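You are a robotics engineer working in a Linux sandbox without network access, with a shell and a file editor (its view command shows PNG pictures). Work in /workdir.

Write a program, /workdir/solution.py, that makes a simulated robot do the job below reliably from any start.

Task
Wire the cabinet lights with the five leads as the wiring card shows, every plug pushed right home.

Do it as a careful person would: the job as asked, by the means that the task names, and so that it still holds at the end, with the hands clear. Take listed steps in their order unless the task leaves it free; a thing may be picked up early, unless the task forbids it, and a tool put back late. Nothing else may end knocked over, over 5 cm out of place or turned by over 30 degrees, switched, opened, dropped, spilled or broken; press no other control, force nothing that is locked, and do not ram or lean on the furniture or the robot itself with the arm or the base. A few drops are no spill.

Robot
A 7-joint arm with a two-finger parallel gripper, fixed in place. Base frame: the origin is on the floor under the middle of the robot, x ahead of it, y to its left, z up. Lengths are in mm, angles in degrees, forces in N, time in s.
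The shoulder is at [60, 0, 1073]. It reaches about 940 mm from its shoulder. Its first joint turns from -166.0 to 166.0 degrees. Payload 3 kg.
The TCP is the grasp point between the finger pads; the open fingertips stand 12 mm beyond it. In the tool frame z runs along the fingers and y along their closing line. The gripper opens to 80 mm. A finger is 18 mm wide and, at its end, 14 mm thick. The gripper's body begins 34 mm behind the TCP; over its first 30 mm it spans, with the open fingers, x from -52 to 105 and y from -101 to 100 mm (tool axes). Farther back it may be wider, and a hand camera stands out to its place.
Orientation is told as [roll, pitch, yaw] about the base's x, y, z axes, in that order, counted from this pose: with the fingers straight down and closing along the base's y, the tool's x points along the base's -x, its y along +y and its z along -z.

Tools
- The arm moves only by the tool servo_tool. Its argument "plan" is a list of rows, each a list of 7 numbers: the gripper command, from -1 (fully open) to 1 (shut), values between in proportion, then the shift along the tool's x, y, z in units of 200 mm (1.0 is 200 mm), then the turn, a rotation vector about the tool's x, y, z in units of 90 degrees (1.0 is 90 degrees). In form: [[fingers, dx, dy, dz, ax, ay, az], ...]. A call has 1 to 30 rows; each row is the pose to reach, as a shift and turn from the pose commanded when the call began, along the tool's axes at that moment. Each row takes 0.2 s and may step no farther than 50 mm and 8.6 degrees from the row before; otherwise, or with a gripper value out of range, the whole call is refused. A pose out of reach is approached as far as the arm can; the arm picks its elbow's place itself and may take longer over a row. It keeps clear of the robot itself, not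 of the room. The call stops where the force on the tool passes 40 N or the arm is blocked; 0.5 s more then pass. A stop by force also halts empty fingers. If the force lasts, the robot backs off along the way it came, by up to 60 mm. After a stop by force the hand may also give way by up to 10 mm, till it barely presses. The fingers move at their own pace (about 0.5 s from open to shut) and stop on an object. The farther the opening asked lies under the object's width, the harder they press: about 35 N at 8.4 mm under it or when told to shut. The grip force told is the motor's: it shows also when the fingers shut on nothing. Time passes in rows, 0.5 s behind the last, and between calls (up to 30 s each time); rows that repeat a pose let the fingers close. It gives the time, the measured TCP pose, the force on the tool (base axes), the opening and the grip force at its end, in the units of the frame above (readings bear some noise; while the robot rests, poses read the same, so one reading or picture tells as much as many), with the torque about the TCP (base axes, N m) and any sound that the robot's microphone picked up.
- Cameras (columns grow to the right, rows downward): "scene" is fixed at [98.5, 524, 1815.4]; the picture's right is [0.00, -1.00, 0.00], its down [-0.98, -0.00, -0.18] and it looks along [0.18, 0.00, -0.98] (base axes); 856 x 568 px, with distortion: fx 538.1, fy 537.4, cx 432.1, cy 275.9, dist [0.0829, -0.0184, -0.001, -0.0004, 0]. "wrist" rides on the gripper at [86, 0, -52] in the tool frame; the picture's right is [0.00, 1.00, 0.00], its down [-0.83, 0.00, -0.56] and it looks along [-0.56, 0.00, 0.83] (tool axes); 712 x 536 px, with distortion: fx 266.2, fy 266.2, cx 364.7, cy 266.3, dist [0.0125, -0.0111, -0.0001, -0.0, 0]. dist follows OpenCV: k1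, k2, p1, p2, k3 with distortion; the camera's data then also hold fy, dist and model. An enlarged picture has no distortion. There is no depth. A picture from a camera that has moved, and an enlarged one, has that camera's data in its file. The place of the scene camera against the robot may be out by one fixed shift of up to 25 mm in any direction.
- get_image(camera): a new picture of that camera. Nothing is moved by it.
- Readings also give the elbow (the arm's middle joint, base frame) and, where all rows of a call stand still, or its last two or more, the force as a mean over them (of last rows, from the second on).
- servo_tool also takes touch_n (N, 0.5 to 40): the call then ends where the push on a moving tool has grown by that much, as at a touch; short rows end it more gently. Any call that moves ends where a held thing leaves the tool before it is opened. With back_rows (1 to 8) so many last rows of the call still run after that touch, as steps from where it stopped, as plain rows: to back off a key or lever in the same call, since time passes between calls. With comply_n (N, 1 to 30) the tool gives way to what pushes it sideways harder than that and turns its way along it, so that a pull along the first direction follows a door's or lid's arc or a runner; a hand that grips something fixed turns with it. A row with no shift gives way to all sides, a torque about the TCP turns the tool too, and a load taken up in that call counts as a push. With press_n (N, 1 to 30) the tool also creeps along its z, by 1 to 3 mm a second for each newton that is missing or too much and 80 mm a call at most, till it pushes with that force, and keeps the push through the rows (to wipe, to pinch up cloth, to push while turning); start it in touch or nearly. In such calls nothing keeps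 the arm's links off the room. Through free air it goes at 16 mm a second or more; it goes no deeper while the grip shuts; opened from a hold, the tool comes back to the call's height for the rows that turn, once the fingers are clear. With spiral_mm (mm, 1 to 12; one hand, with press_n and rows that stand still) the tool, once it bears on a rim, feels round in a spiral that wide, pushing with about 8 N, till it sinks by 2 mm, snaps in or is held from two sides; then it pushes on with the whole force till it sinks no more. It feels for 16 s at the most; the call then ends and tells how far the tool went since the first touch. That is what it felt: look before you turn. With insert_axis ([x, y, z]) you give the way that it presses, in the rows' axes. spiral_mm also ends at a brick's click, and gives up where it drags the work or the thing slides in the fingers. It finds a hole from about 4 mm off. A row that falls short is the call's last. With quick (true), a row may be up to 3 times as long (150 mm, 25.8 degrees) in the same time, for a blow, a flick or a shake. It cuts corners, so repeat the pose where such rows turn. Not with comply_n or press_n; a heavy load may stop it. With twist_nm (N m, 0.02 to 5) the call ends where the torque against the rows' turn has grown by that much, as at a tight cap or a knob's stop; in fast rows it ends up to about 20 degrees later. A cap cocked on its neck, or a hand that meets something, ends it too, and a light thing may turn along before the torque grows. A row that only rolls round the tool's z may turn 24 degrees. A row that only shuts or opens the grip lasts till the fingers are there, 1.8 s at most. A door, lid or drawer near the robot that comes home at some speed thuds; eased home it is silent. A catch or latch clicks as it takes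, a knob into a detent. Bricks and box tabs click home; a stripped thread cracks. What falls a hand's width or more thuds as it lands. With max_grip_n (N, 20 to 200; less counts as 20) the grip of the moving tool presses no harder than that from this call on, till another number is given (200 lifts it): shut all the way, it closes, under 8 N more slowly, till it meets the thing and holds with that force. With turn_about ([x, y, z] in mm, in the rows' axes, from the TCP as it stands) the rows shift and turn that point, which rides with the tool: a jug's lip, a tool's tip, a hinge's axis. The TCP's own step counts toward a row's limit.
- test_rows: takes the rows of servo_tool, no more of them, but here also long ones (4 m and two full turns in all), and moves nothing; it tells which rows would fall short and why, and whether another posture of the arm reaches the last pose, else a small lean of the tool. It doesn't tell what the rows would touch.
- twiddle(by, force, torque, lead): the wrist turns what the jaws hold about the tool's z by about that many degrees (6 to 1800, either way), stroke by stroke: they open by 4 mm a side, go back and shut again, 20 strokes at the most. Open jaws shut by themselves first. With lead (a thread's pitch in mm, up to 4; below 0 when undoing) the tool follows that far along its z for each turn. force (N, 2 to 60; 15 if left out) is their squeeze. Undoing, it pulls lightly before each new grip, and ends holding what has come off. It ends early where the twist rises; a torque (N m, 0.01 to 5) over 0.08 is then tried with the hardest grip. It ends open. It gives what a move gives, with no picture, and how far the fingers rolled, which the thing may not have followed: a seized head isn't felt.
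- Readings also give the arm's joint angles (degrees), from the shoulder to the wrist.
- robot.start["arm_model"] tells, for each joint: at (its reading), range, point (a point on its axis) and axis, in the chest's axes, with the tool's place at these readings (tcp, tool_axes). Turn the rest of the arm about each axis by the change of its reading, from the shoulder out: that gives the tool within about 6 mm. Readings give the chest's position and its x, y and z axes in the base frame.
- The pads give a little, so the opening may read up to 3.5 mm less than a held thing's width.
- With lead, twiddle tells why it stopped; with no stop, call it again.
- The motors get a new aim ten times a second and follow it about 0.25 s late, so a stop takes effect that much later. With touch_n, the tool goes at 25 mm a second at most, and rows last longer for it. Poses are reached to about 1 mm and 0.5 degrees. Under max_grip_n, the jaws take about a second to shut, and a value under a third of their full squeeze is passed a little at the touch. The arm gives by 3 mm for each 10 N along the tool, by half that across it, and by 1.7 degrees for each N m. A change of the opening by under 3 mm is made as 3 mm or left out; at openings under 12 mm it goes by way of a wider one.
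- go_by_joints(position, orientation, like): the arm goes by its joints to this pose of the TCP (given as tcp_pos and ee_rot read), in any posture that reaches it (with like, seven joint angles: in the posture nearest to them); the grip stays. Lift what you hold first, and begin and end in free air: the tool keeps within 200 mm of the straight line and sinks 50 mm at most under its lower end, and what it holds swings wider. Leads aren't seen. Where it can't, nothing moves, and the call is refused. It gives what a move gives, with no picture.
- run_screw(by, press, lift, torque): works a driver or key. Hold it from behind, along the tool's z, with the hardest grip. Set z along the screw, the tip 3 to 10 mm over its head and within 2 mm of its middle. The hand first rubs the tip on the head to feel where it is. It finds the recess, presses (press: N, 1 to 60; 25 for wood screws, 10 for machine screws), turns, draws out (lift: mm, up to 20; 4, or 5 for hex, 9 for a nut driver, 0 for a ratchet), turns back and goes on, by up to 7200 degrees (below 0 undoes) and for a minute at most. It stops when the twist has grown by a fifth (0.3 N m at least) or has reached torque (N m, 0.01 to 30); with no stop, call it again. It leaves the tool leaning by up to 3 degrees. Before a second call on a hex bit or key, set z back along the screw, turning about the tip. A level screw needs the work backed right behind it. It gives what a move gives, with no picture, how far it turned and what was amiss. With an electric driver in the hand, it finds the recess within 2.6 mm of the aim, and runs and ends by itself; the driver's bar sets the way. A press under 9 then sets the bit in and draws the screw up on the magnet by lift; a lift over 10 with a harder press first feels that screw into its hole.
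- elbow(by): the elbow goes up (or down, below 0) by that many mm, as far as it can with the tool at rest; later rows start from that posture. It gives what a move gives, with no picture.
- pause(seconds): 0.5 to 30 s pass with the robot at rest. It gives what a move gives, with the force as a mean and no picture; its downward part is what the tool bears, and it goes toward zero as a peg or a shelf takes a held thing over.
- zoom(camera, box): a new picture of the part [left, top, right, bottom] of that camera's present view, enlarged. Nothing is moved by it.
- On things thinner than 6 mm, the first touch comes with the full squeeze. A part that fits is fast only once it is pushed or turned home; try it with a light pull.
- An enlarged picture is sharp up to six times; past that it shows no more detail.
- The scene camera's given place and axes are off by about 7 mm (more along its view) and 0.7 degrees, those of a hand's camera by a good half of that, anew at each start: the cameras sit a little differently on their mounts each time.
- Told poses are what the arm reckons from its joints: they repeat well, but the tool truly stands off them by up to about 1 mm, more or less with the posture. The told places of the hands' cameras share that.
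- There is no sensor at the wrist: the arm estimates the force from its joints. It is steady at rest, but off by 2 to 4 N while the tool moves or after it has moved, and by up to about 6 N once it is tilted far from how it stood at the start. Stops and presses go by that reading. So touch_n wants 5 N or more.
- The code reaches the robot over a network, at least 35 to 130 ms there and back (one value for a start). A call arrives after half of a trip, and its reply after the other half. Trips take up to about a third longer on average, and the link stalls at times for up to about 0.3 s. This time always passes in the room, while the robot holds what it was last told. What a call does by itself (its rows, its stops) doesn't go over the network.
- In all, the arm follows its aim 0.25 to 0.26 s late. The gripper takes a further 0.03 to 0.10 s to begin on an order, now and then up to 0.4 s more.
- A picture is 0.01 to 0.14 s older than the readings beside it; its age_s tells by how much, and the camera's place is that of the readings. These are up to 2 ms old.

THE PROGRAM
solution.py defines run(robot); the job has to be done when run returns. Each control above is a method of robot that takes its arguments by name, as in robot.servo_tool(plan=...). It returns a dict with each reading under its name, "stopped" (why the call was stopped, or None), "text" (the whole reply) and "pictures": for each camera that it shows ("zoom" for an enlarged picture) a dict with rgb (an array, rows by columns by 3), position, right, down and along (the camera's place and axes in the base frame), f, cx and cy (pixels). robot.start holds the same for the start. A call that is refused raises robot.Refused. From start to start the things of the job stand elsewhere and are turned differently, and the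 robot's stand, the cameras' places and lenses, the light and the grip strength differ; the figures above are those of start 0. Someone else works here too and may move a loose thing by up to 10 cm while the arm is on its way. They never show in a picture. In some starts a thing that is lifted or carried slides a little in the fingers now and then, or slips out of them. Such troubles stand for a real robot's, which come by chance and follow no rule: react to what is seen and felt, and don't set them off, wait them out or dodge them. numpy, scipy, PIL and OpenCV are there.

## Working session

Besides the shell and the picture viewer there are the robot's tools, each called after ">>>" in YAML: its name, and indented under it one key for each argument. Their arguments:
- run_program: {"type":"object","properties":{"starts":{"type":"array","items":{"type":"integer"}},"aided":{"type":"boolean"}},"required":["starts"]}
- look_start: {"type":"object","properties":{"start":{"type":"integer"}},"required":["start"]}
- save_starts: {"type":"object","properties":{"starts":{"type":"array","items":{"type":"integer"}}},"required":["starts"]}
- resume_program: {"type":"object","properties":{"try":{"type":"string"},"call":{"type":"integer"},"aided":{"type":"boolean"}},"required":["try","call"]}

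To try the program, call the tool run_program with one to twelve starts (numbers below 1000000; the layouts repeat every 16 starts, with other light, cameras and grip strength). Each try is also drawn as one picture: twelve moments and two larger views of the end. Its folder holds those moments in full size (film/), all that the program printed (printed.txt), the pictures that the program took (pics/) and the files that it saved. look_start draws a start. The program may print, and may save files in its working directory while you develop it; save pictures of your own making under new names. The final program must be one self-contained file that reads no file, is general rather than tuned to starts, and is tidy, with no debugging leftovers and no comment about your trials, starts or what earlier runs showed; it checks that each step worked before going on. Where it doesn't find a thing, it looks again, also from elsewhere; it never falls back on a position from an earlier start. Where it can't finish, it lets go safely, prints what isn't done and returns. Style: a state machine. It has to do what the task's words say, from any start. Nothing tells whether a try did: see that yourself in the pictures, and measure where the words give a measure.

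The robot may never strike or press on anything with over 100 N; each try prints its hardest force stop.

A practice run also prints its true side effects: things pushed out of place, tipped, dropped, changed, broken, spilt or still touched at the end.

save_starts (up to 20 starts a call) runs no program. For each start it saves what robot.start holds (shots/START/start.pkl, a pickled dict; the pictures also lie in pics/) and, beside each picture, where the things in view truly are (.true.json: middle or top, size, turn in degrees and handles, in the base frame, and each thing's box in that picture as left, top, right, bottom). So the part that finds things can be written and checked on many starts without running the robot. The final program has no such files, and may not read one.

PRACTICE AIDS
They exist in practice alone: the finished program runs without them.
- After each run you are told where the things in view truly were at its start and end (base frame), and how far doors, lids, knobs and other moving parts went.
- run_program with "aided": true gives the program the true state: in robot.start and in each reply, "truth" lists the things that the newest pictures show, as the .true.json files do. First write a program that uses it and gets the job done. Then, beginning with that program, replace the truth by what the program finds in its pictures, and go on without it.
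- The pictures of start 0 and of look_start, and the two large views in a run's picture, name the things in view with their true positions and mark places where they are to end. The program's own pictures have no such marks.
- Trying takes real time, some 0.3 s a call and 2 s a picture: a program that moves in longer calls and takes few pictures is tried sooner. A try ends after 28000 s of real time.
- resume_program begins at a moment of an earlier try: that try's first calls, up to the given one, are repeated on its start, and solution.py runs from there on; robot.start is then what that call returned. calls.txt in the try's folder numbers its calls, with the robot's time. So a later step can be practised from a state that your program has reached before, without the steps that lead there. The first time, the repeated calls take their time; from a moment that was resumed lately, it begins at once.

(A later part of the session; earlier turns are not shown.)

```bash
cd /workdir && cat src/8*.py
```

```text
# ---------------------------------------------------------------------------- the state machine

# Places for the hand camera, in the board's frame.
FIRST_LOOKS = [(272, -230, 250), (272, -280, 330), (200, -220, 220), (340, -220, 220), (272, -200, 200)]
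SURVEY_LOOKS = [(290, -170, 440), (430, -140, 420), (150, -200, 420)]
# Looks at the sockets: the x that is looked at, and the look's turn, its dip and the hand's pitch.
SOCKET_LOOKS = [(60, 0, 28, -22), (80, -38, 42, -5), (250, 38, 42, -5), (270, 0, 50, 12),
                (460, -38, 42, -5), (460, 0, 28, -22), (400, 38, 42, -5)]

CRUISE = 130.0    # the TCP's height over the table while the hand is empty
CARRY = 25.0      # a carried plug's height over the sockets
HOME_GAP = 1.6    # a plug that stands out farther than this is not home
MOST_SURVEYS = 70


def miswired(leads, seated):
    """The sockets whose plugs belong to another lead than the plug in their mate."""
    return [plug.socket for lead in leads if lead.cost < CLEAR for plug in lead.plugs
            if plug.socket and mate(plug.socket) in seated and lead.other(plug).socket != mate(plug.socket)]


class Job:
    """Each state does one step, checks it and returns the next state."""

    def __init__(self, robot):
        self.robot, self.arm = robot, Arm(robot)
        self.rough = self.board = self.chart = self.room = None
        self.leads = []
        self.sought = []      # places at which the board was sought in vain
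        self.seated = {}      # socket: plug, in the order of seating
        self.checked = set()  # sockets looked at closely since anything was last moved
        self.proud = set()    # sockets whose plugs were last seen short of home
        self.balked = []      # plugs that were gone for in vain, as they lay
        self.tugged = []      # places at which cables were pinched
        self.tries = collections.Counter()
        self.plan = self.plug = self.socket = None
        self.held = self.hole = self.roll = None
        self.clicked = False

    def run(self):
        state = self.find_board
        while state:
            try:
                state = state()
            except Exception as trouble:  # whatever went wrong, the hand lets go and looks anew
                print(f'{state.__name__}: {trouble}')
                if state == self.finish:
                    return
                state = self.recover if self.may_try('recover', MOST_SURVEYS) else self.finish

    # ---- what several states share

    def may_try(self, what, most):
        self.tries[what] += 1
        return self.tries[what] <= most

    def must(self, went, what):
        if not went:
            self.tries['short'] += self.arm.wrist_at_end
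            raise Trouble(f"{what}: {self.arm.reply['stopped'] or 'the arm fell short'}")

    def soar(self, goal):
        """Takes the hand up first and then to a pose, while it is not known what stands where."""
        arm = self.arm
        arm.travel(within_reach(arm.aim.shifted(max(0.0, goal.tcp[2] - arm.aim.tcp[2]) * UP)), within_reach(goal), rest=1)
        self.must(not arm.reply['stopped'], 'looking round')

    def fly(self, goal, width=None):
        """Takes the empty hand to a pose, over everything on the table."""
        arm, floor = self.arm, self.board.table + CRUISE
        up, over = (within_reach(pose.shifted(max(0.0, floor - pose.tcp[2]) * UP)) for pose in (arm.aim, goal))
        self.must(arm.move(up), 'rising')
        arm.travel(over, goal, grip=width and opening(width), rest=1)
        self.must(not arm.reply['stopped'], 'crossing the table')

    def come_down(self, pose, width):
        """Brings the open fingers down to a grip, feeling the last of the way."""
        arm = self.arm
        self.checked.clear()
        self.must(arm.travel(pose.shifted(-20 * pose.axes[:, 2]), grip=opening(width), step=15), 'coming down')
        arm.settle()
        arm.move(pose, step=5, rest=1, touch_n=8)
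        self.must(arm.gap(arm.measured(), pose) < 3.5, 'coming down')

    def shut(self, least, most, force=200):
        self.arm.move(grip=SHUT, rest=1, max_grip_n=force)
        if not least < self.arm.width < most:
            raise Trouble(f'the fingers closed to {self.arm.width} mm')

    def let_go(self, width):
        """Opens the fingers and draws them up, feeling whether a cable comes along."""
        arm = self.arm
        self.held = None
        clear = within_reach(arm.aim.shifted(-32 * arm.aim.axes[:, 2]))
        for wider in (0.0, 6.0, 12.0):
            arm.move(grip=opening(width + wider), rest=1)
            if arm.move(clear, step=5, rest=1, touch_n=10):
                break

    def look_at(self, middle, half):
        """An enlarged picture of a box about a place, with half sides along the tool's axes."""
        return self.arm.look(middle + box_corners((-np.array(half), half)) @ self.arm.aim.axes.T)

    def at_depth(self, depth):
        return seating_pose(self.board, self.held, self.hole, depth, self.roll)

    def depth(self):
        """How deep the held plug's pin is in its hole."""
        return (self.arm.measured().point(self.held.point(PIN_TIP)) - self.hole) @ self.board.axes[:, 1]

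    def grip_on_plug(self):
        grip = self.room.plug_grip(self.plug, self.socket)
        if grip is None:
            raise Trouble('there is no room for the fingers')
        return grip

    def takeable(self, plug):
        return plug.score > 0 and sum(plug.same_as(other, 6.0) for other in self.balked) < 2

    def judge_seat(self, view, socket):
        """Notes what a close view shows of a seated plug."""
        gap = seat_gap(view, self.board, self.seated[socket])
        self.checked.add(socket)
        if gap == math.inf:
            del self.seated[socket]
            self.proud.discard(socket)
        elif gap is not None:
            self.seated[socket] = seated_plug(self.board, self.seated[socket].colour, socket, max(gap, 0.0) * (gap > HOME_GAP))
            (self.proud.add if gap > HOME_GAP else self.proud.discard)(socket)

    # ---- finding things

    def find_board(self):
        """Finds the board in the scene picture, and makes sure of it from high over that place."""
        arm, robot = self.arm, self.robot
        if not self.may_try('board', len(FIRST_LOOKS)):
            return self.finish
        count = self.tries['board']
        pictures = [robot.start['pictures']['scene']]
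        if count > 1:
            aside = heading(robot.start['tcp_pos'] - SHOULDER) + 45 * (count // 2) * (-1) ** count
            self.soar(arm.eye_at(SHOULDER + 400 * level(aside) + 140 * UP, aside, -10))
            pictures = [robot.get_image(camera=name)['pictures'][name] for name in ('scene', 'wrist')]
        rough, score = max((spot_board(View(picture), self.sought) for picture in pictures), key=lambda found: found[1])
        if score > 0.2:
            self.soar(arm.eye_at(rough.world(SURVEY_LOOKS[0]), rough.yaw, 18))
            arm.untwist()
            self.rough, score = spot_board(View(robot.get_image(camera='wrist')['pictures']['wrist']))
            if score > 0.4:
                return self.find_sockets
            self.sought.append(rough)
        raise Trouble('the board is not in sight')

    def find_sockets(self):
        """Finds the row of sockets, then measures it from several sides."""
        arm, rough = self.arm, self.rough
        self.must(arm.travel(arm.eye_at(rough.world(FIRST_LOOKS[self.tries['board'] - 1]), rough.yaw, 0), rest=1), 'going to the board')
        first = arm.look(rough.world(box_corners(((-100, 0, -70), (645, 0, 70)))))
        board = match_sockets(first, rough)
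        if board is None:
            raise Trouble('the sockets are not in sight')
        pictures = [first.picture]
        for x, side, dip, pitch in SOCKET_LOOKS:
            eye = board.world([x, 0, 0]) - 190 * frame(board.yaw + side, dip)[:, 0]
            arm.travel(arm.eye_at(eye, board.yaw + side, pitch), rest=1)
            pictures.append(arm.look(board.world(box_corners(((max(x - 100, -25), 0, -30), (min(x + 100, 570), 0, 30))))).picture)
        board, fix, miss = adjust(pictures, board)
        if miss > 0.7:
            raise Trouble('the views of the sockets disagree')
        self.board, arm.fix = board, fix
        return self.survey

    def survey(self):
        """Maps the leads from above; where that leaves doubts, from other places too."""
        board, arm = self.board, self.arm
        if not self.may_try('survey', MOST_SURVEYS):
            return self.finish
        results = []
        for eye in SURVEY_LOOKS:
            self.fly(arm.eye_at(board.world(eye), board.yaw, 18))
            arm.untwist()
            views = [arm.look(board.world(box_corners(((left, -320, TABLE_Z), (right, 130, TABLE_Z)))))
                     for left, right in ((-300, eye[0] + 10), (eye[0] - 10, 860))]
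            chart = Map(views, board, (-300, -310), (860, 140), 1.0)
            leads = find_leads(chart, list(self.seated.values()), self.leads)
            doubt = (sum(max(0.0, lead.cost - CLEAR) for lead in leads if lead.loose)
                     + LOST * (abs(len(WIRING) - len(leads)) + 3 * bool(miswired(leads, self.seated))))
            results.append((doubt, chart, leads))
            if doubt < 8:
                break
        _, self.chart, self.leads = min(results, key=lambda result: result[0])
        self.room = Room(board, self.seated, self.leads, WRIST_SPAN - 7.0 * min(self.tries['short'], 2))
        return self.choose

    def inspect(self):
        """Looks closely at a seated plug and its neighbours."""
        near = [name for name in self.seated if 0 <= SOCKETS[name] - SOCKETS[self.socket] <= 80]
        middle = np.mean([self.seated[name].middle for name in near], axis=0)
        self.fly(within_reach(Pose(middle + 55 * UP, wrist_yaw(self.board.yaw, middle))))
        view = self.look_at(middle, (30, 58, 10))
        for name in near:
            self.judge_seat(view, name)
        return self.choose if all(name in self.seated for name in near) else self.survey

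    def choose(self):
        """Decides what is next: a seat to put right, a lead to finish, one to begin, or a plug to pull clear."""
        done = len(self.seated) == len(SOCKETS)
        for self.socket in SOCKETS:
            if self.socket in self.proud and self.may_try(('press', self.socket), 3):
                return self.press_again
            if self.socket in set(self.seated) - self.checked and (done or not self.chart.shows(self.seated[self.socket])):
                return self.inspect
        wrong = miswired(self.leads, self.seated)
        for self.socket in reversed(self.seated):
            if self.socket in wrong and self.may_try('unplug', 3):
                self.plan = None
                return self.unplug

        planner = Planner(self.room, self.chart, self.takeable)
        for step in planner.steps():
            for self.plug, self.plan in planner.burdens(step):
                if self.plan and self.may_try('lift', 3):
                    self.socket = None
                    return self.approach
            for lead, above, worth in planner.hindrances(step):
                kind = ('tug', len(self.seated), lead.colour, len(lead.loose), bool(above))
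                self.plan = self.may_try(kind, 3 if above else 6) and planner.tug(lead, above, self.tugged)
                if self.plan and self.plan.cost < worth:
                    return self.tug
            if step.route is not None:
                self.plan, self.plug, self.socket = step, step.plug, step.socket
                return self.approach
        return self.finish if done else self.stuck

    def stuck(self):
        """No plug or cable can be got at: looks again, takes a half-wired lead out, or dares a tighter grip."""
        if self.may_try(('look again', len(self.seated)), 1):
            return self.survey
        for lead in self.leads:
            if len(lead.loose) == 1 and self.may_try('haul', 4):
                plug = lead.other(lead.loose[0])
                self.plan, self.socket = Planner(self.room, self.chart, self.takeable).haul(lead, plug, []), plug.socket
                return self.unplug
        if self.room.wary:
            self.room.wary = False
            return self.choose
        return self.finish

    # ---- one plug into one socket

    def approach(self):
        """Finds the plug again from two heights, and comes to rest right over it."""
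        colour = self.plug.colour
        self.balked.append(self.plug)
        grip = self.grip_on_plug()
        self.fly(within_reach(grip.pose.shifted(95 * UP)), grip.width)
        view = self.look_at(self.plug.middle, (50, 50, 10))
        x, y, _ = self.board.local(self.plug.middle)
        near = Map([view], self.board, (x - 65, y - 65), (x + 65, y + 65), 0.5).plugs(colour, self.seated.values(), 3)
        found = [plug for pair in near for plug in pair if plug.score > pair[0].score - 0.15 and plug.same_as(self.plug, 14.0)]
        if not found:
            raise Trouble('the plug is not where it was')
        edges = [Edges(view, colour, self.plug.middle)]
        self.plug = fit_loose(edges, found[0])
        grip = self.grip_on_plug()
        self.must(self.arm.travel(within_reach(grip.pose.shifted(40 * UP)), grip=opening(grip.width), rest=1), 'hovering')
        edges.append(Edges(self.look_at(self.plug.middle, (32, 22, 10)), colour, self.plug.middle))
        self.plug = fit_loose(edges, found[0])
        if self.plug.score < 0.35:
            raise Trouble('the plug is not where it was')
        return self.pick

    def pick(self):
        grip = self.grip_on_plug()
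        self.come_down(grip.pose, grip.width)
        self.shut(10.5, self.plug.breadth + 1.0)
        self.held = in_hand(self.plug, self.arm.measured())
        if self.arm.width > 16.0:  # held across its edges
            self.held = self.held.moved([0, 0, 0], [45, 0, 0])
        return self.carry if self.socket else self.haul

    def carry(self):
        """Takes the plug along its route, low over the table, to just before its socket."""
        arm, board = self.arm, self.board
        self.hole, self.roll = board.socket(self.socket), self.room.seating_roll(self.held, self.socket) or 0
        tail, stage = self.held.point(TAIL), self.at_depth(STAGE)
        poses = [within_reach(arm.aim.toward(stage, share, tail).placing(tail, board.world([x, y, CARRY])))
                 for x, y, share in self.plan.route[1:]]
        self.must(arm.move(*poses, stage, step=20, swing=6, pivot=tail, rest=1, touch_n=12), 'carrying')
        self.tries['push'] = 0
        return self.align

    def align(self):
        """Looks how the plug sits in the fingers now, and where its hole is."""
        if self.arm.width < 10.5:
            raise Trouble('the plug has left the fingers')
        here = self.arm.measured()
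        view = self.look_at(here.point(self.held.middle + [-8, 0, 0]), (40, 14, 12))
        seen = fit_held(view, self.held, here)
        if seen.score > 0.55:
            self.held = seen
        self.roll = self.room.seating_roll(self.held, self.socket)
        if self.roll is None:
            raise Trouble('the plug sits too badly in the fingers')
        hole = spot_socket(view, self.board, self.socket, 1.6)
        if hole is not None:
            self.hole = hole
        return self.enter

    def enter(self):
        """Feels the pin into its hole."""
        arm = self.arm
        self.must(arm.move(self.at_depth(STAGE + 3), self.at_depth(-5.0), step=6, rest=1, touch_n=8), 'nearing the socket')
        arm.settle()
        arm.move(self.at_depth(6.0), step=1.5, touch_n=9)
        self.clicked = 'snap' in arm.heard
        if self.depth() < 1.5 and self.tries['push']:
            way = [float(v) for v in self.board.axes[:, 1] @ arm.aim.axes]
            arm.move(rest=2, press_n=12, spiral_mm=2 + 2 * self.tries['push'], insert_axis=way)
            self.clicked = 'snap' in arm.heard
            arm.settle()
            self.hole = arm.aim.point(self.held.point(PIN_TIP)) - self.depth() * self.board.axes[:, 1]
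        return self.push if self.depth() >= 1.5 else self.back_out

    def push(self):
        """Pushes the plug home, harder if it has not clicked."""
        arm = self.arm
        arm.move(self.at_depth(PIN_LENGTH + 10.0), step=1.5, touch_n=28)
        self.clicked |= 'snap' in arm.heard
        if not self.clicked:
            arm.move(self.at_depth(self.depth() + 12.0), step=1.0, rest=2, touch_n=35)
            self.clicked = 'snap' in arm.heard
        arm.move(arm.measured().shifted(-0.5 * self.board.axes[:, 1]), rest=1)
        if not self.clicked and self.depth() < PIN_LENGTH - 2.5:
            return self.back_out
        self.seated[self.socket] = seated_plug(self.board, self.held.colour, self.socket)
        return self.release

    def release(self):
        """Lets go, rises and looks whether the plug is home."""
        if not self.clicked and self.tries['press', self.socket] == 0:
            self.proud.add(self.socket)
        self.let_go(max(SNUG + 1, self.arm.width + 5))
        self.judge_seat(self.look_at(self.seated[self.socket].middle, (32, 22, 10)), self.socket)
        return self.survey

    # ---- putting things right

    def take_seated(self):
        plug = self.seated[self.socket]
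        self.hole = self.board.socket(self.socket)
        held, self.roll = self.room.seated_grip(plug)
        pose = seating_pose(self.board, held, plug.point(PIN_TIP), 0.0, self.roll)
        self.fly(pose.shifted(-40 * pose.axes[:, 2]), SNUG + 1)
        self.come_down(pose, SNUG + 1)
        self.shut(10.5, SNUG)
        self.held, self.clicked, self.tries['push'] = held, False, 0

    def back_out(self):
        """Draws back a pin that missed its hole or stuck in it, for another aim."""
        self.seated.pop(self.socket, None)
        self.arm.move(self.at_depth(-3.0), step=2.0)
        self.must(self.arm.travel(self.at_depth(STAGE), step=6, rest=1), 'backing out')
        if not self.may_try('push', 3):
            raise Trouble('the pin does not go in')
        return self.align

    def press_again(self):
        self.take_seated()
        self.proud.discard(self.socket)
        return self.push

    def unplug(self):
        """Draws a plug out of a wrong socket, or out of a right one to free its lead's other plug."""
        self.take_seated()
        self.arm.move(self.at_depth(STAGE), step=2.0, rest=1)
        self.must(self.depth() < 0, 'unplugging')
        del self.seated[self.socket]
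        return self.haul if self.plan else self.recover

    def haul(self):
        """Lifts the held plug and takes it into the open, with its lead behind it."""
        arm, (x, y, spin) = self.arm, self.plan.route[-1]
        tail, place = self.held.point(TAIL), self.board.world([x, y, CARRY])
        yaw = within_wrist(arm.aim.yaw + spin, place, self.room.wrist_span)
        up = arm.aim.shifted((place[2] - arm.aim.point(tail)[2]) * UP)
        end = Pose(place, yaw, turn((yaw - up.yaw) * UP) @ up.lean).placing(tail, place)
        arm.move(within_reach(up), within_reach(end), step=15, swing=6, pivot=tail, touch_n=12)
        return self.recover

    def tug(self):
        """Pinches a cable and pulls its plug into the open."""
        arm, tug = self.arm, self.plan
        self.tugged.append(tug.point)
        grip = self.room.cable_grip(tug.point, tug.yaw)
        self.fly(within_reach(grip.pose.shifted(45 * UP)), grip.width)
        found = spot_cable(self.look_at(tug.point, (20, 24, 5)), tug.lead.colour, tug.point, grip.pose.yaw)
        if not found:
            raise Trouble('the cable is not where it was')
        grip = self.room.cable_grip(*found) or grip
        self.come_down(grip.pose, grip.width)
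        self.shut(0.8, 6.0, force=20)
        x, y, spin = tug.route[-1]
        place = self.board.world([x, y, TABLE_Z + 3.0])
        end = within_reach(Pose(place + FINGERTIP, within_wrist(arm.aim.yaw + spin, place, self.room.wrist_span)))
        arm.move(arm.aim.shifted(8 * UP), end.shifted(6 * UP), end, step=15, swing=6, touch_n=9)
        self.let_go(grip.width)
        return self.survey

    def recover(self):
        """Lays down whatever the fingers hold, clear of the sockets, and opens them."""
        arm = self.arm
        arm.settle()
        if self.held is not None and arm.width > 8 and self.socket not in self.seated:
            _, y, z = self.board.local(in_room(self.held, arm.aim).middle)
            out = arm.aim.shifted(min(0.0, OPEN_Y[1] - y) * self.board.axes[:, 1])
            arm.move(out, step=10, touch_n=10)
            arm.move(arm.aim.shifted(min(0.0, TABLE_Z + BODY_HALF[2] + 2.0 - z) * UP), step=10, touch_n=8)
        self.held = None
        if arm.grip == SHUT:
            self.let_go(max(SNUG + 1, arm.width + 5))
        return self.survey if self.board else self.find_board

    def finish(self):
        """Tells what is not done, and takes the hand clear."""
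        wrong = miswired(self.leads, self.seated)
        for name in SOCKETS:
            if name not in self.seated:
                print(f'not done: {name} has no plug')
            elif name in wrong:
                print(f'not done: {name} has the wrong lead')
            elif name in self.proud:
                print(f'not done: the plug in {name} is not home')
        self.recover()
        if self.board:
            self.fly(self.arm.eye_at(self.board.world(SURVEY_LOOKS[0]), self.board.yaw, 18))


def run(robot):
    Job(robot).run()
```

```bash
cd /workdir && cat src/10_core.py src/20_board.py
```

```text
"""Wire the cabinet lights: red, blue and three white leads, as the wiring card shows."""
import collections
import contextlib
import functools
import itertools
import math

import cv2
import numpy as np
from scipy import ndimage
from scipy.optimize import least_squares
from scipy.spatial import cKDTree
from scipy.spatial.transform import Rotation

UP = np.array([0.0, 0.0, 1.0])
FINGERS_DOWN = np.diag([-1.0, 1.0, -1.0])
SHOULDER = np.array([60.0, 0.0, 1073.0])

# The kit, in the board's frame: the origin is the driver's socket, x runs along the row of
# sockets, y into the sockets and z up.
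SOCKETS = {'driver OUT': 0.0, 'dimmer IN': 80.0, 'dimmer OUT': 120.0, 'splitter IN': 193.0,
           'splitter A': 231.0, 'splitter B': 269.0, 'splitter C': 307.0,
           'light A': 385.0, 'light B': 465.0, 'light C': 545.0}
WIRING = [('red', 'driver OUT', 'dimmer IN'), ('blue', 'dimmer OUT', 'splitter IN'),
          ('white', 'splitter A', 'light A'), ('white', 'splitter B', 'light B'),
          ('white', 'splitter C', 'light C')]
TABLE_Z = -33.0
BOARD_BOX = ((-125.0, -2.0, TABLE_Z), (615.0, 148.0, -15.0))
MODULE_BOXES = [((-90.0, 0.0, -15.0), (30.0, 50.0, 15.0)), ((60.0, 0.0, -15.0), (140.0, 50.0, 15.0)),
                ((170.0, 0.0, -15.0), (330.0, 50.0, 15.0))]
for _x in (385.0, 465.0, 545.0):
    MODULE_BOXES += [((_x - 15, 0.0, -15.0), (_x + 15, 28.0, 15.0)),
                     ((_x - 35, 24.0, -15.0), (_x + 35, 93.0, 18.0))]
BENCH_HEIGHT = 740.0  # only aims the first look; the sockets then give the true height


class Trouble(Exception):
    """A step did not work out."""


def mate(socket):
    return next(b if a == socket else a for _, a, b in WIRING if socket in (a, b))


# ---------------------------------------------------------------------------------- geometry

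def unit(v):
    return v / max(np.linalg.norm(v), 1e-9)


def ramp(value, zero, one):
    return np.clip((value - zero) / (one - zero), 0, 1)


def wrap(degrees):
    return (degrees + 180.0) % 360.0 - 180.0


def heading(v):
    return math.degrees(math.atan2(v[1], v[0]))


def level(degrees):
    """The level unit vector with this heading."""
    return np.array([math.cos(math.radians(degrees)), math.sin(math.radians(degrees)), 0.0])


def turn(vector):
    return Rotation.from_rotvec(vector, degrees=True).as_matrix()


def turn_between(a, b):
    """The rotation vector, in a's own axes and in degrees, that takes frame a to frame b."""
    return Rotation.from_matrix(a.T @ b).as_rotvec(degrees=True)


def frame(yaw, pitch=0.0, roll=0.0):
    """Axes whose x has this heading and dips by pitch."""
    return Rotation.from_euler('xyz', [roll, pitch, yaw], degrees=True).as_matrix()


def box_corners(box):
    return np.array(list(itertools.product(*zip(*box))), float)


def box_distances(points, boxes):
    """How far each point is from the nearest box; below 0 inside."""
    low, high = np.moveaxis(np.array(boxes, float)[..., :points.shape[-1]], 1, 0)
    return np.maximum(low - points[..., None, :], points[..., None, :] - high).max(-1).min(-1)


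class Board:
    """The board's frame in the robot's base frame."""

    def __init__(self, origin, yaw):
        self.origin = np.array(origin, float)
        self.yaw = yaw  # heading of the way into the sockets
        self.axes = frame(yaw - 90.0)

    def world(self, points):
        return self.origin + np.asarray(points, float) @ self.axes.T

    def local(self, points):
        return (np.asarray(points, float) - self.origin) @ self.axes

    def socket(self, name):
        return self.world([SOCKETS[name], 0.0, 0.0])

    @property
    def table(self):
        return self.origin[2] + TABLE_Z


class View:
    """A picture with its camera; fix corrects the camera's told place and axes."""

    def __init__(self, picture, fix=None):
        self.picture = picture
        self.rgb = picture['rgb']
        left, _, right = np.linalg.svd(np.array([picture['right'], picture['down'], picture['along']], float))
        self.axes = left @ right
        self.eye = np.array(picture['position'], float)
        if fix is not None:
            self.eye = self.eye + fix[:3] @ self.axes
            self.axes = turn(fix[3:]) @ self.axes
        self.f = picture['f']
        self.matrix = np.array([[self.f, 0, picture['cx']], [0, picture.get('fy') or self.f, picture['cy']], [0, 0, 1]])
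        dist = picture.get('dist')
        self.dist = np.zeros(5) if dist is None else np.array(dist, float)

    def project(self, points):
        c = (np.asarray(points, float) - self.eye) @ self.axes.T
        depth = np.maximum(c[..., 2], 1e-3)
        x, y = c[..., 0] / depth, c[..., 1] / depth
        if self.dist.any():
            k1, k2, p1, p2, k3 = self.dist
            r2 = np.minimum(x * x + y * y, 4.0)
            gain = 1 + r2 * (k1 + r2 * (k2 + r2 * k3))
            x, y = (x * gain + 2 * p1 * x * y + p2 * (r2 + 2 * x * x),
                    y * gain + p1 * (r2 + 2 * y * y) + 2 * p2 * x * y)
        k = self.matrix
        return np.stack([k[0, 0] * x + k[0, 2], k[1, 1] * y + k[1, 2]], -1)

    def rays(self, pixels):
        flat = cv2.undistortPoints(np.asarray(pixels, float).reshape(-1, 1, 2), self.matrix, self.dist)[:, 0]
        rays = np.c_[flat, np.ones(len(flat))] @ self.axes
        return (rays / np.linalg.norm(rays, axis=1, keepdims=True)).reshape(np.shape(pixels)[:-1] + (3,))

    def mm_per_pixel(self, point):
        return ((point - self.eye) @ self.axes[2]) / self.f

    def inside(self, pixels, margin=1):
        rows, cols = self.rgb.shape[:2]
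        return ((pixels[..., 0] >= margin) & (pixels[..., 0] <= cols - 1 - margin)
                & (pixels[..., 1] >= margin) & (pixels[..., 1] <= rows - 1 - margin))

    def resample(self, points):
        """The colours seen at a grid of points, and which of the points are in the picture."""
        pixels = np.clip(self.project(points), -1e4, 1e4).astype(np.float32)
        colours = cv2.remap(self.rgb.astype(np.float32), pixels[..., 0], pixels[..., 1], cv2.INTER_LINEAR,
                            borderMode=cv2.BORDER_REPLICATE)
        return colours, self.inside(pixels)


def plane_grid(origin, across, down, xs, ys):
    return origin + xs[None, :, None] * across + ys[:, None, None] * down


def local_peaks(score, size, floor):
    """Row and column of each local maximum over floor, the highest first."""
    rows, cols = np.nonzero((score == ndimage.maximum_filter(score, size)) & (score > floor))
    order = np.argsort(-score[rows, cols])
    return list(zip(rows[order], cols[order]))


# ------------------------------------------------------------------------- finding the board

def spot_board(view, tried=()):
    """The board's rough place, from its pale green outline and bright modules, and how well that fits.

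    Places that were tried in vain count less.
    """
    step = 8.0
    span, reach = np.arange(-1200, 1201, step), np.arange(-424, 425, step)
    middle = np.mean(BOARD_BOX, axis=0) * [1.0, 1.0, 0.0]
    grid = plane_grid((BENCH_HEIGHT - TABLE_Z) * UP, level(0), level(90), span, span)
    colours, seen = view.resample(grid + BOARD_BOX[1][2] * UP)
    near = np.linalg.norm((grid - SHOULDER)[..., :2], axis=-1) < 900
    if not (seen & near).any():
        return None, 0.0
    red, green, blue = np.moveaxis(cv2.GaussianBlur(colours, (0, 0), 0.6), -1, 0)
    light = (red + green + blue) / 3 + 15
    tint, shade = (image - np.median(image[seen & near]) for image in ((green - (red + blue) / 2) / light, np.log(light)))
    pale_green, bright = ramp(tint, 0.005, 0.035) * ramp(shade, -0.45, -0.15) * seen, ramp(shade, 0.1, 0.4) * seen
    doubt = sum(0.2 * (np.linalg.norm(grid - board.world(middle), axis=-1) < 200) for board in tried)

    def contrast(image, inside, outside):
        kernel = inside / inside.sum() - outside / outside.sum()
        return cv2.filter2D(image.astype(np.float32), -1, kernel.astype(np.float32), borderType=cv2.BORDER_CONSTANT)

    best = (None, 0.0)
    for yaw in range(-180, 180, 3):
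        local = (plane_grid(np.zeros(3), level(0), level(90), reach, reach) @ frame(yaw - 90.0) + middle)[..., :2]
        off_board, modules = box_distances(local, [BOARD_BOX]), box_distances(local, MODULE_BOXES) < 0
        painted = (off_board < 0) & ~modules
        score = (contrast(pale_green, painted, (off_board < 35) & ~painted)
                 + 0.5 * contrast(bright, modules, (off_board > 0) & (off_board < 60)) - doubt)
        score *= near & ((grid - SHOULDER) @ level(yaw) > 150)
        if score.max() > best[1]:
            place = grid[np.unravel_index(score.argmax(), score.shape)]
            best = (Board(place - frame(yaw - 90.0) @ middle, float(yaw)), float(score.max()))
    return best


def dark_spots(view, board, xs, zs, floor=0.22):
    """Round dark spots on the plane of the sockets, the clearest first, as points on that plane."""
    step = xs[1] - xs[0]
    colours, seen = view.resample(plane_grid(board.origin, board.axes[:, 0], UP, xs, zs))
    shade = np.log(colours.mean(2) + 8)
    x, z = np.meshgrid(*[np.arange(-6.5, 6.51, step)] * 2)
    radius, angle = np.hypot(x, z), np.arctan2(z, x)

    def mean_over(mask):
        return cv2.filter2D(shade, -1, (mask / mask.sum()).astype(np.float32))

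    rim = (radius > 4) & (radius < 6.2)
    sides = np.array([mean_over(rim & (np.cos(angle - k * np.pi / 3) > 0.85)) for k in range(6)])
    sides -= mean_over(radius < 2.9)
    score, weakest = sides.mean(0), sides.min(0)
    seen = ndimage.minimum_filter(seen, int(12 / step), mode='constant')
    spots = []
    for i, j in local_peaks(score, int(6 / step), floor):
        if seen[i, j] and weakest[i, j] > max(floor, 0.5 * score[i, j]):
            fine = [(a - c) / min(2 * (a - 2 * b + c), -1e-9) for a, b, c in (score[i, j - 1:j + 2], score[i - 1:i + 2, j])]
            spots.append(board.world([xs[j] + fine[0] * step, 0.0, zs[i] + fine[1] * step]))
    return spots


def spot_socket(view, board, name, within):
    """Where the view shows this socket's hole on the plane of the sockets, or None."""
    span = np.arange(-within - 7, within + 7.01, 0.25)
    expected = board.socket(name)
    spots = [p for p in dark_spots(view, board, SOCKETS[name] + span, span) if np.linalg.norm(p - expected) < within]
    return spots[0] if spots else None


def match_sockets(view, rough):
    """The board's place from the pattern of its holes in one view, or None."""
    spots = dark_spots(view, rough, np.arange(-130, 680, 0.5), np.arange(-90, 90, 0.5))[:60]
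    if len(spots) < 6:
        return None
    spots = np.array(spots)
    pixels, along = view.project(spots), rough.local(spots)[:, 0]
    rays = spots - view.eye
    rays /= -rays[:, 2:]
    offsets = np.array(list(SOCKETS.values()))
    row = offsets[:, None] * np.array([1.0, 0.0, 0.0])
    tree, best = cKDTree(pixels), (0.0, None)
    for a, b in itertools.combinations(offsets, 2):
        if b - a < 220:
            continue
        for i, j in itertools.product(np.nonzero(abs(along - a) < 90)[0], np.nonzero(abs(along - b) < 90)[0]):
            span = rays[j] - rays[i]
            drop = (b - a) / max(np.linalg.norm(span), 1e-6)
            board = Board(view.eye + rays[i] * drop - a * unit(span), heading(span) + 90.0)
            if abs(wrap(board.yaw - rough.yaw)) < 12 and np.linalg.norm(board.origin - rough.origin) < 150:
                miss = tree.query(view.project(board.world(row)))[0] * view.mm_per_pixel(board.world(row[5]))
                score = np.clip(1 - (miss / 3.0) ** 2, 0, None).sum()
                if score > best[0]:
                    best = (score, board)
    return best[1] if best[0] > 6.5 else None


def adjust(pictures, board):
    """The board's place and the hand camera's correction that fit the holes in all the pictures."""
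    fix = np.zeros(6)
    for within in (13.0, 4.0):
        sightings = []
        for picture in pictures:
            view = View(picture, fix)
            found = {name: spot_socket(view, board, name, within) for name in SOCKETS
                     if unit(board.socket(name) - view.eye) @ board.axes[:, 1] > 0.45}
            found = {name: spot for name, spot in found.items() if spot is not None}
            if found:
                spots = np.array(list(found.values()))
                sightings.append((picture, [[SOCKETS[name], 0, 0] for name in found], view.project(spots),
                                  view.mm_per_pixel(spots)[:, None]))
        if len(sightings) < 4:
            raise Trouble('too few views show the sockets')

        def misses(x):
            trial = Board(x[:3], x[3])
            return np.concatenate([((View(picture, x[4:]).project(trial.world(local)) - pixels) * scale).ravel()
                                   for picture, local, pixels, scale in sightings] + [x[4:7] / 15, x[7:] / 3])

        result = least_squares(misses, np.r_[board.origin, board.yaw, fix], loss='cauchy', f_scale=0.7 if within < 5 else 2.0)
        board, fix = Board(result.x[:3], result.x[3]), result.x[4:]
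    return board, fix, float(np.percentile(abs(result.fun), 80))
```

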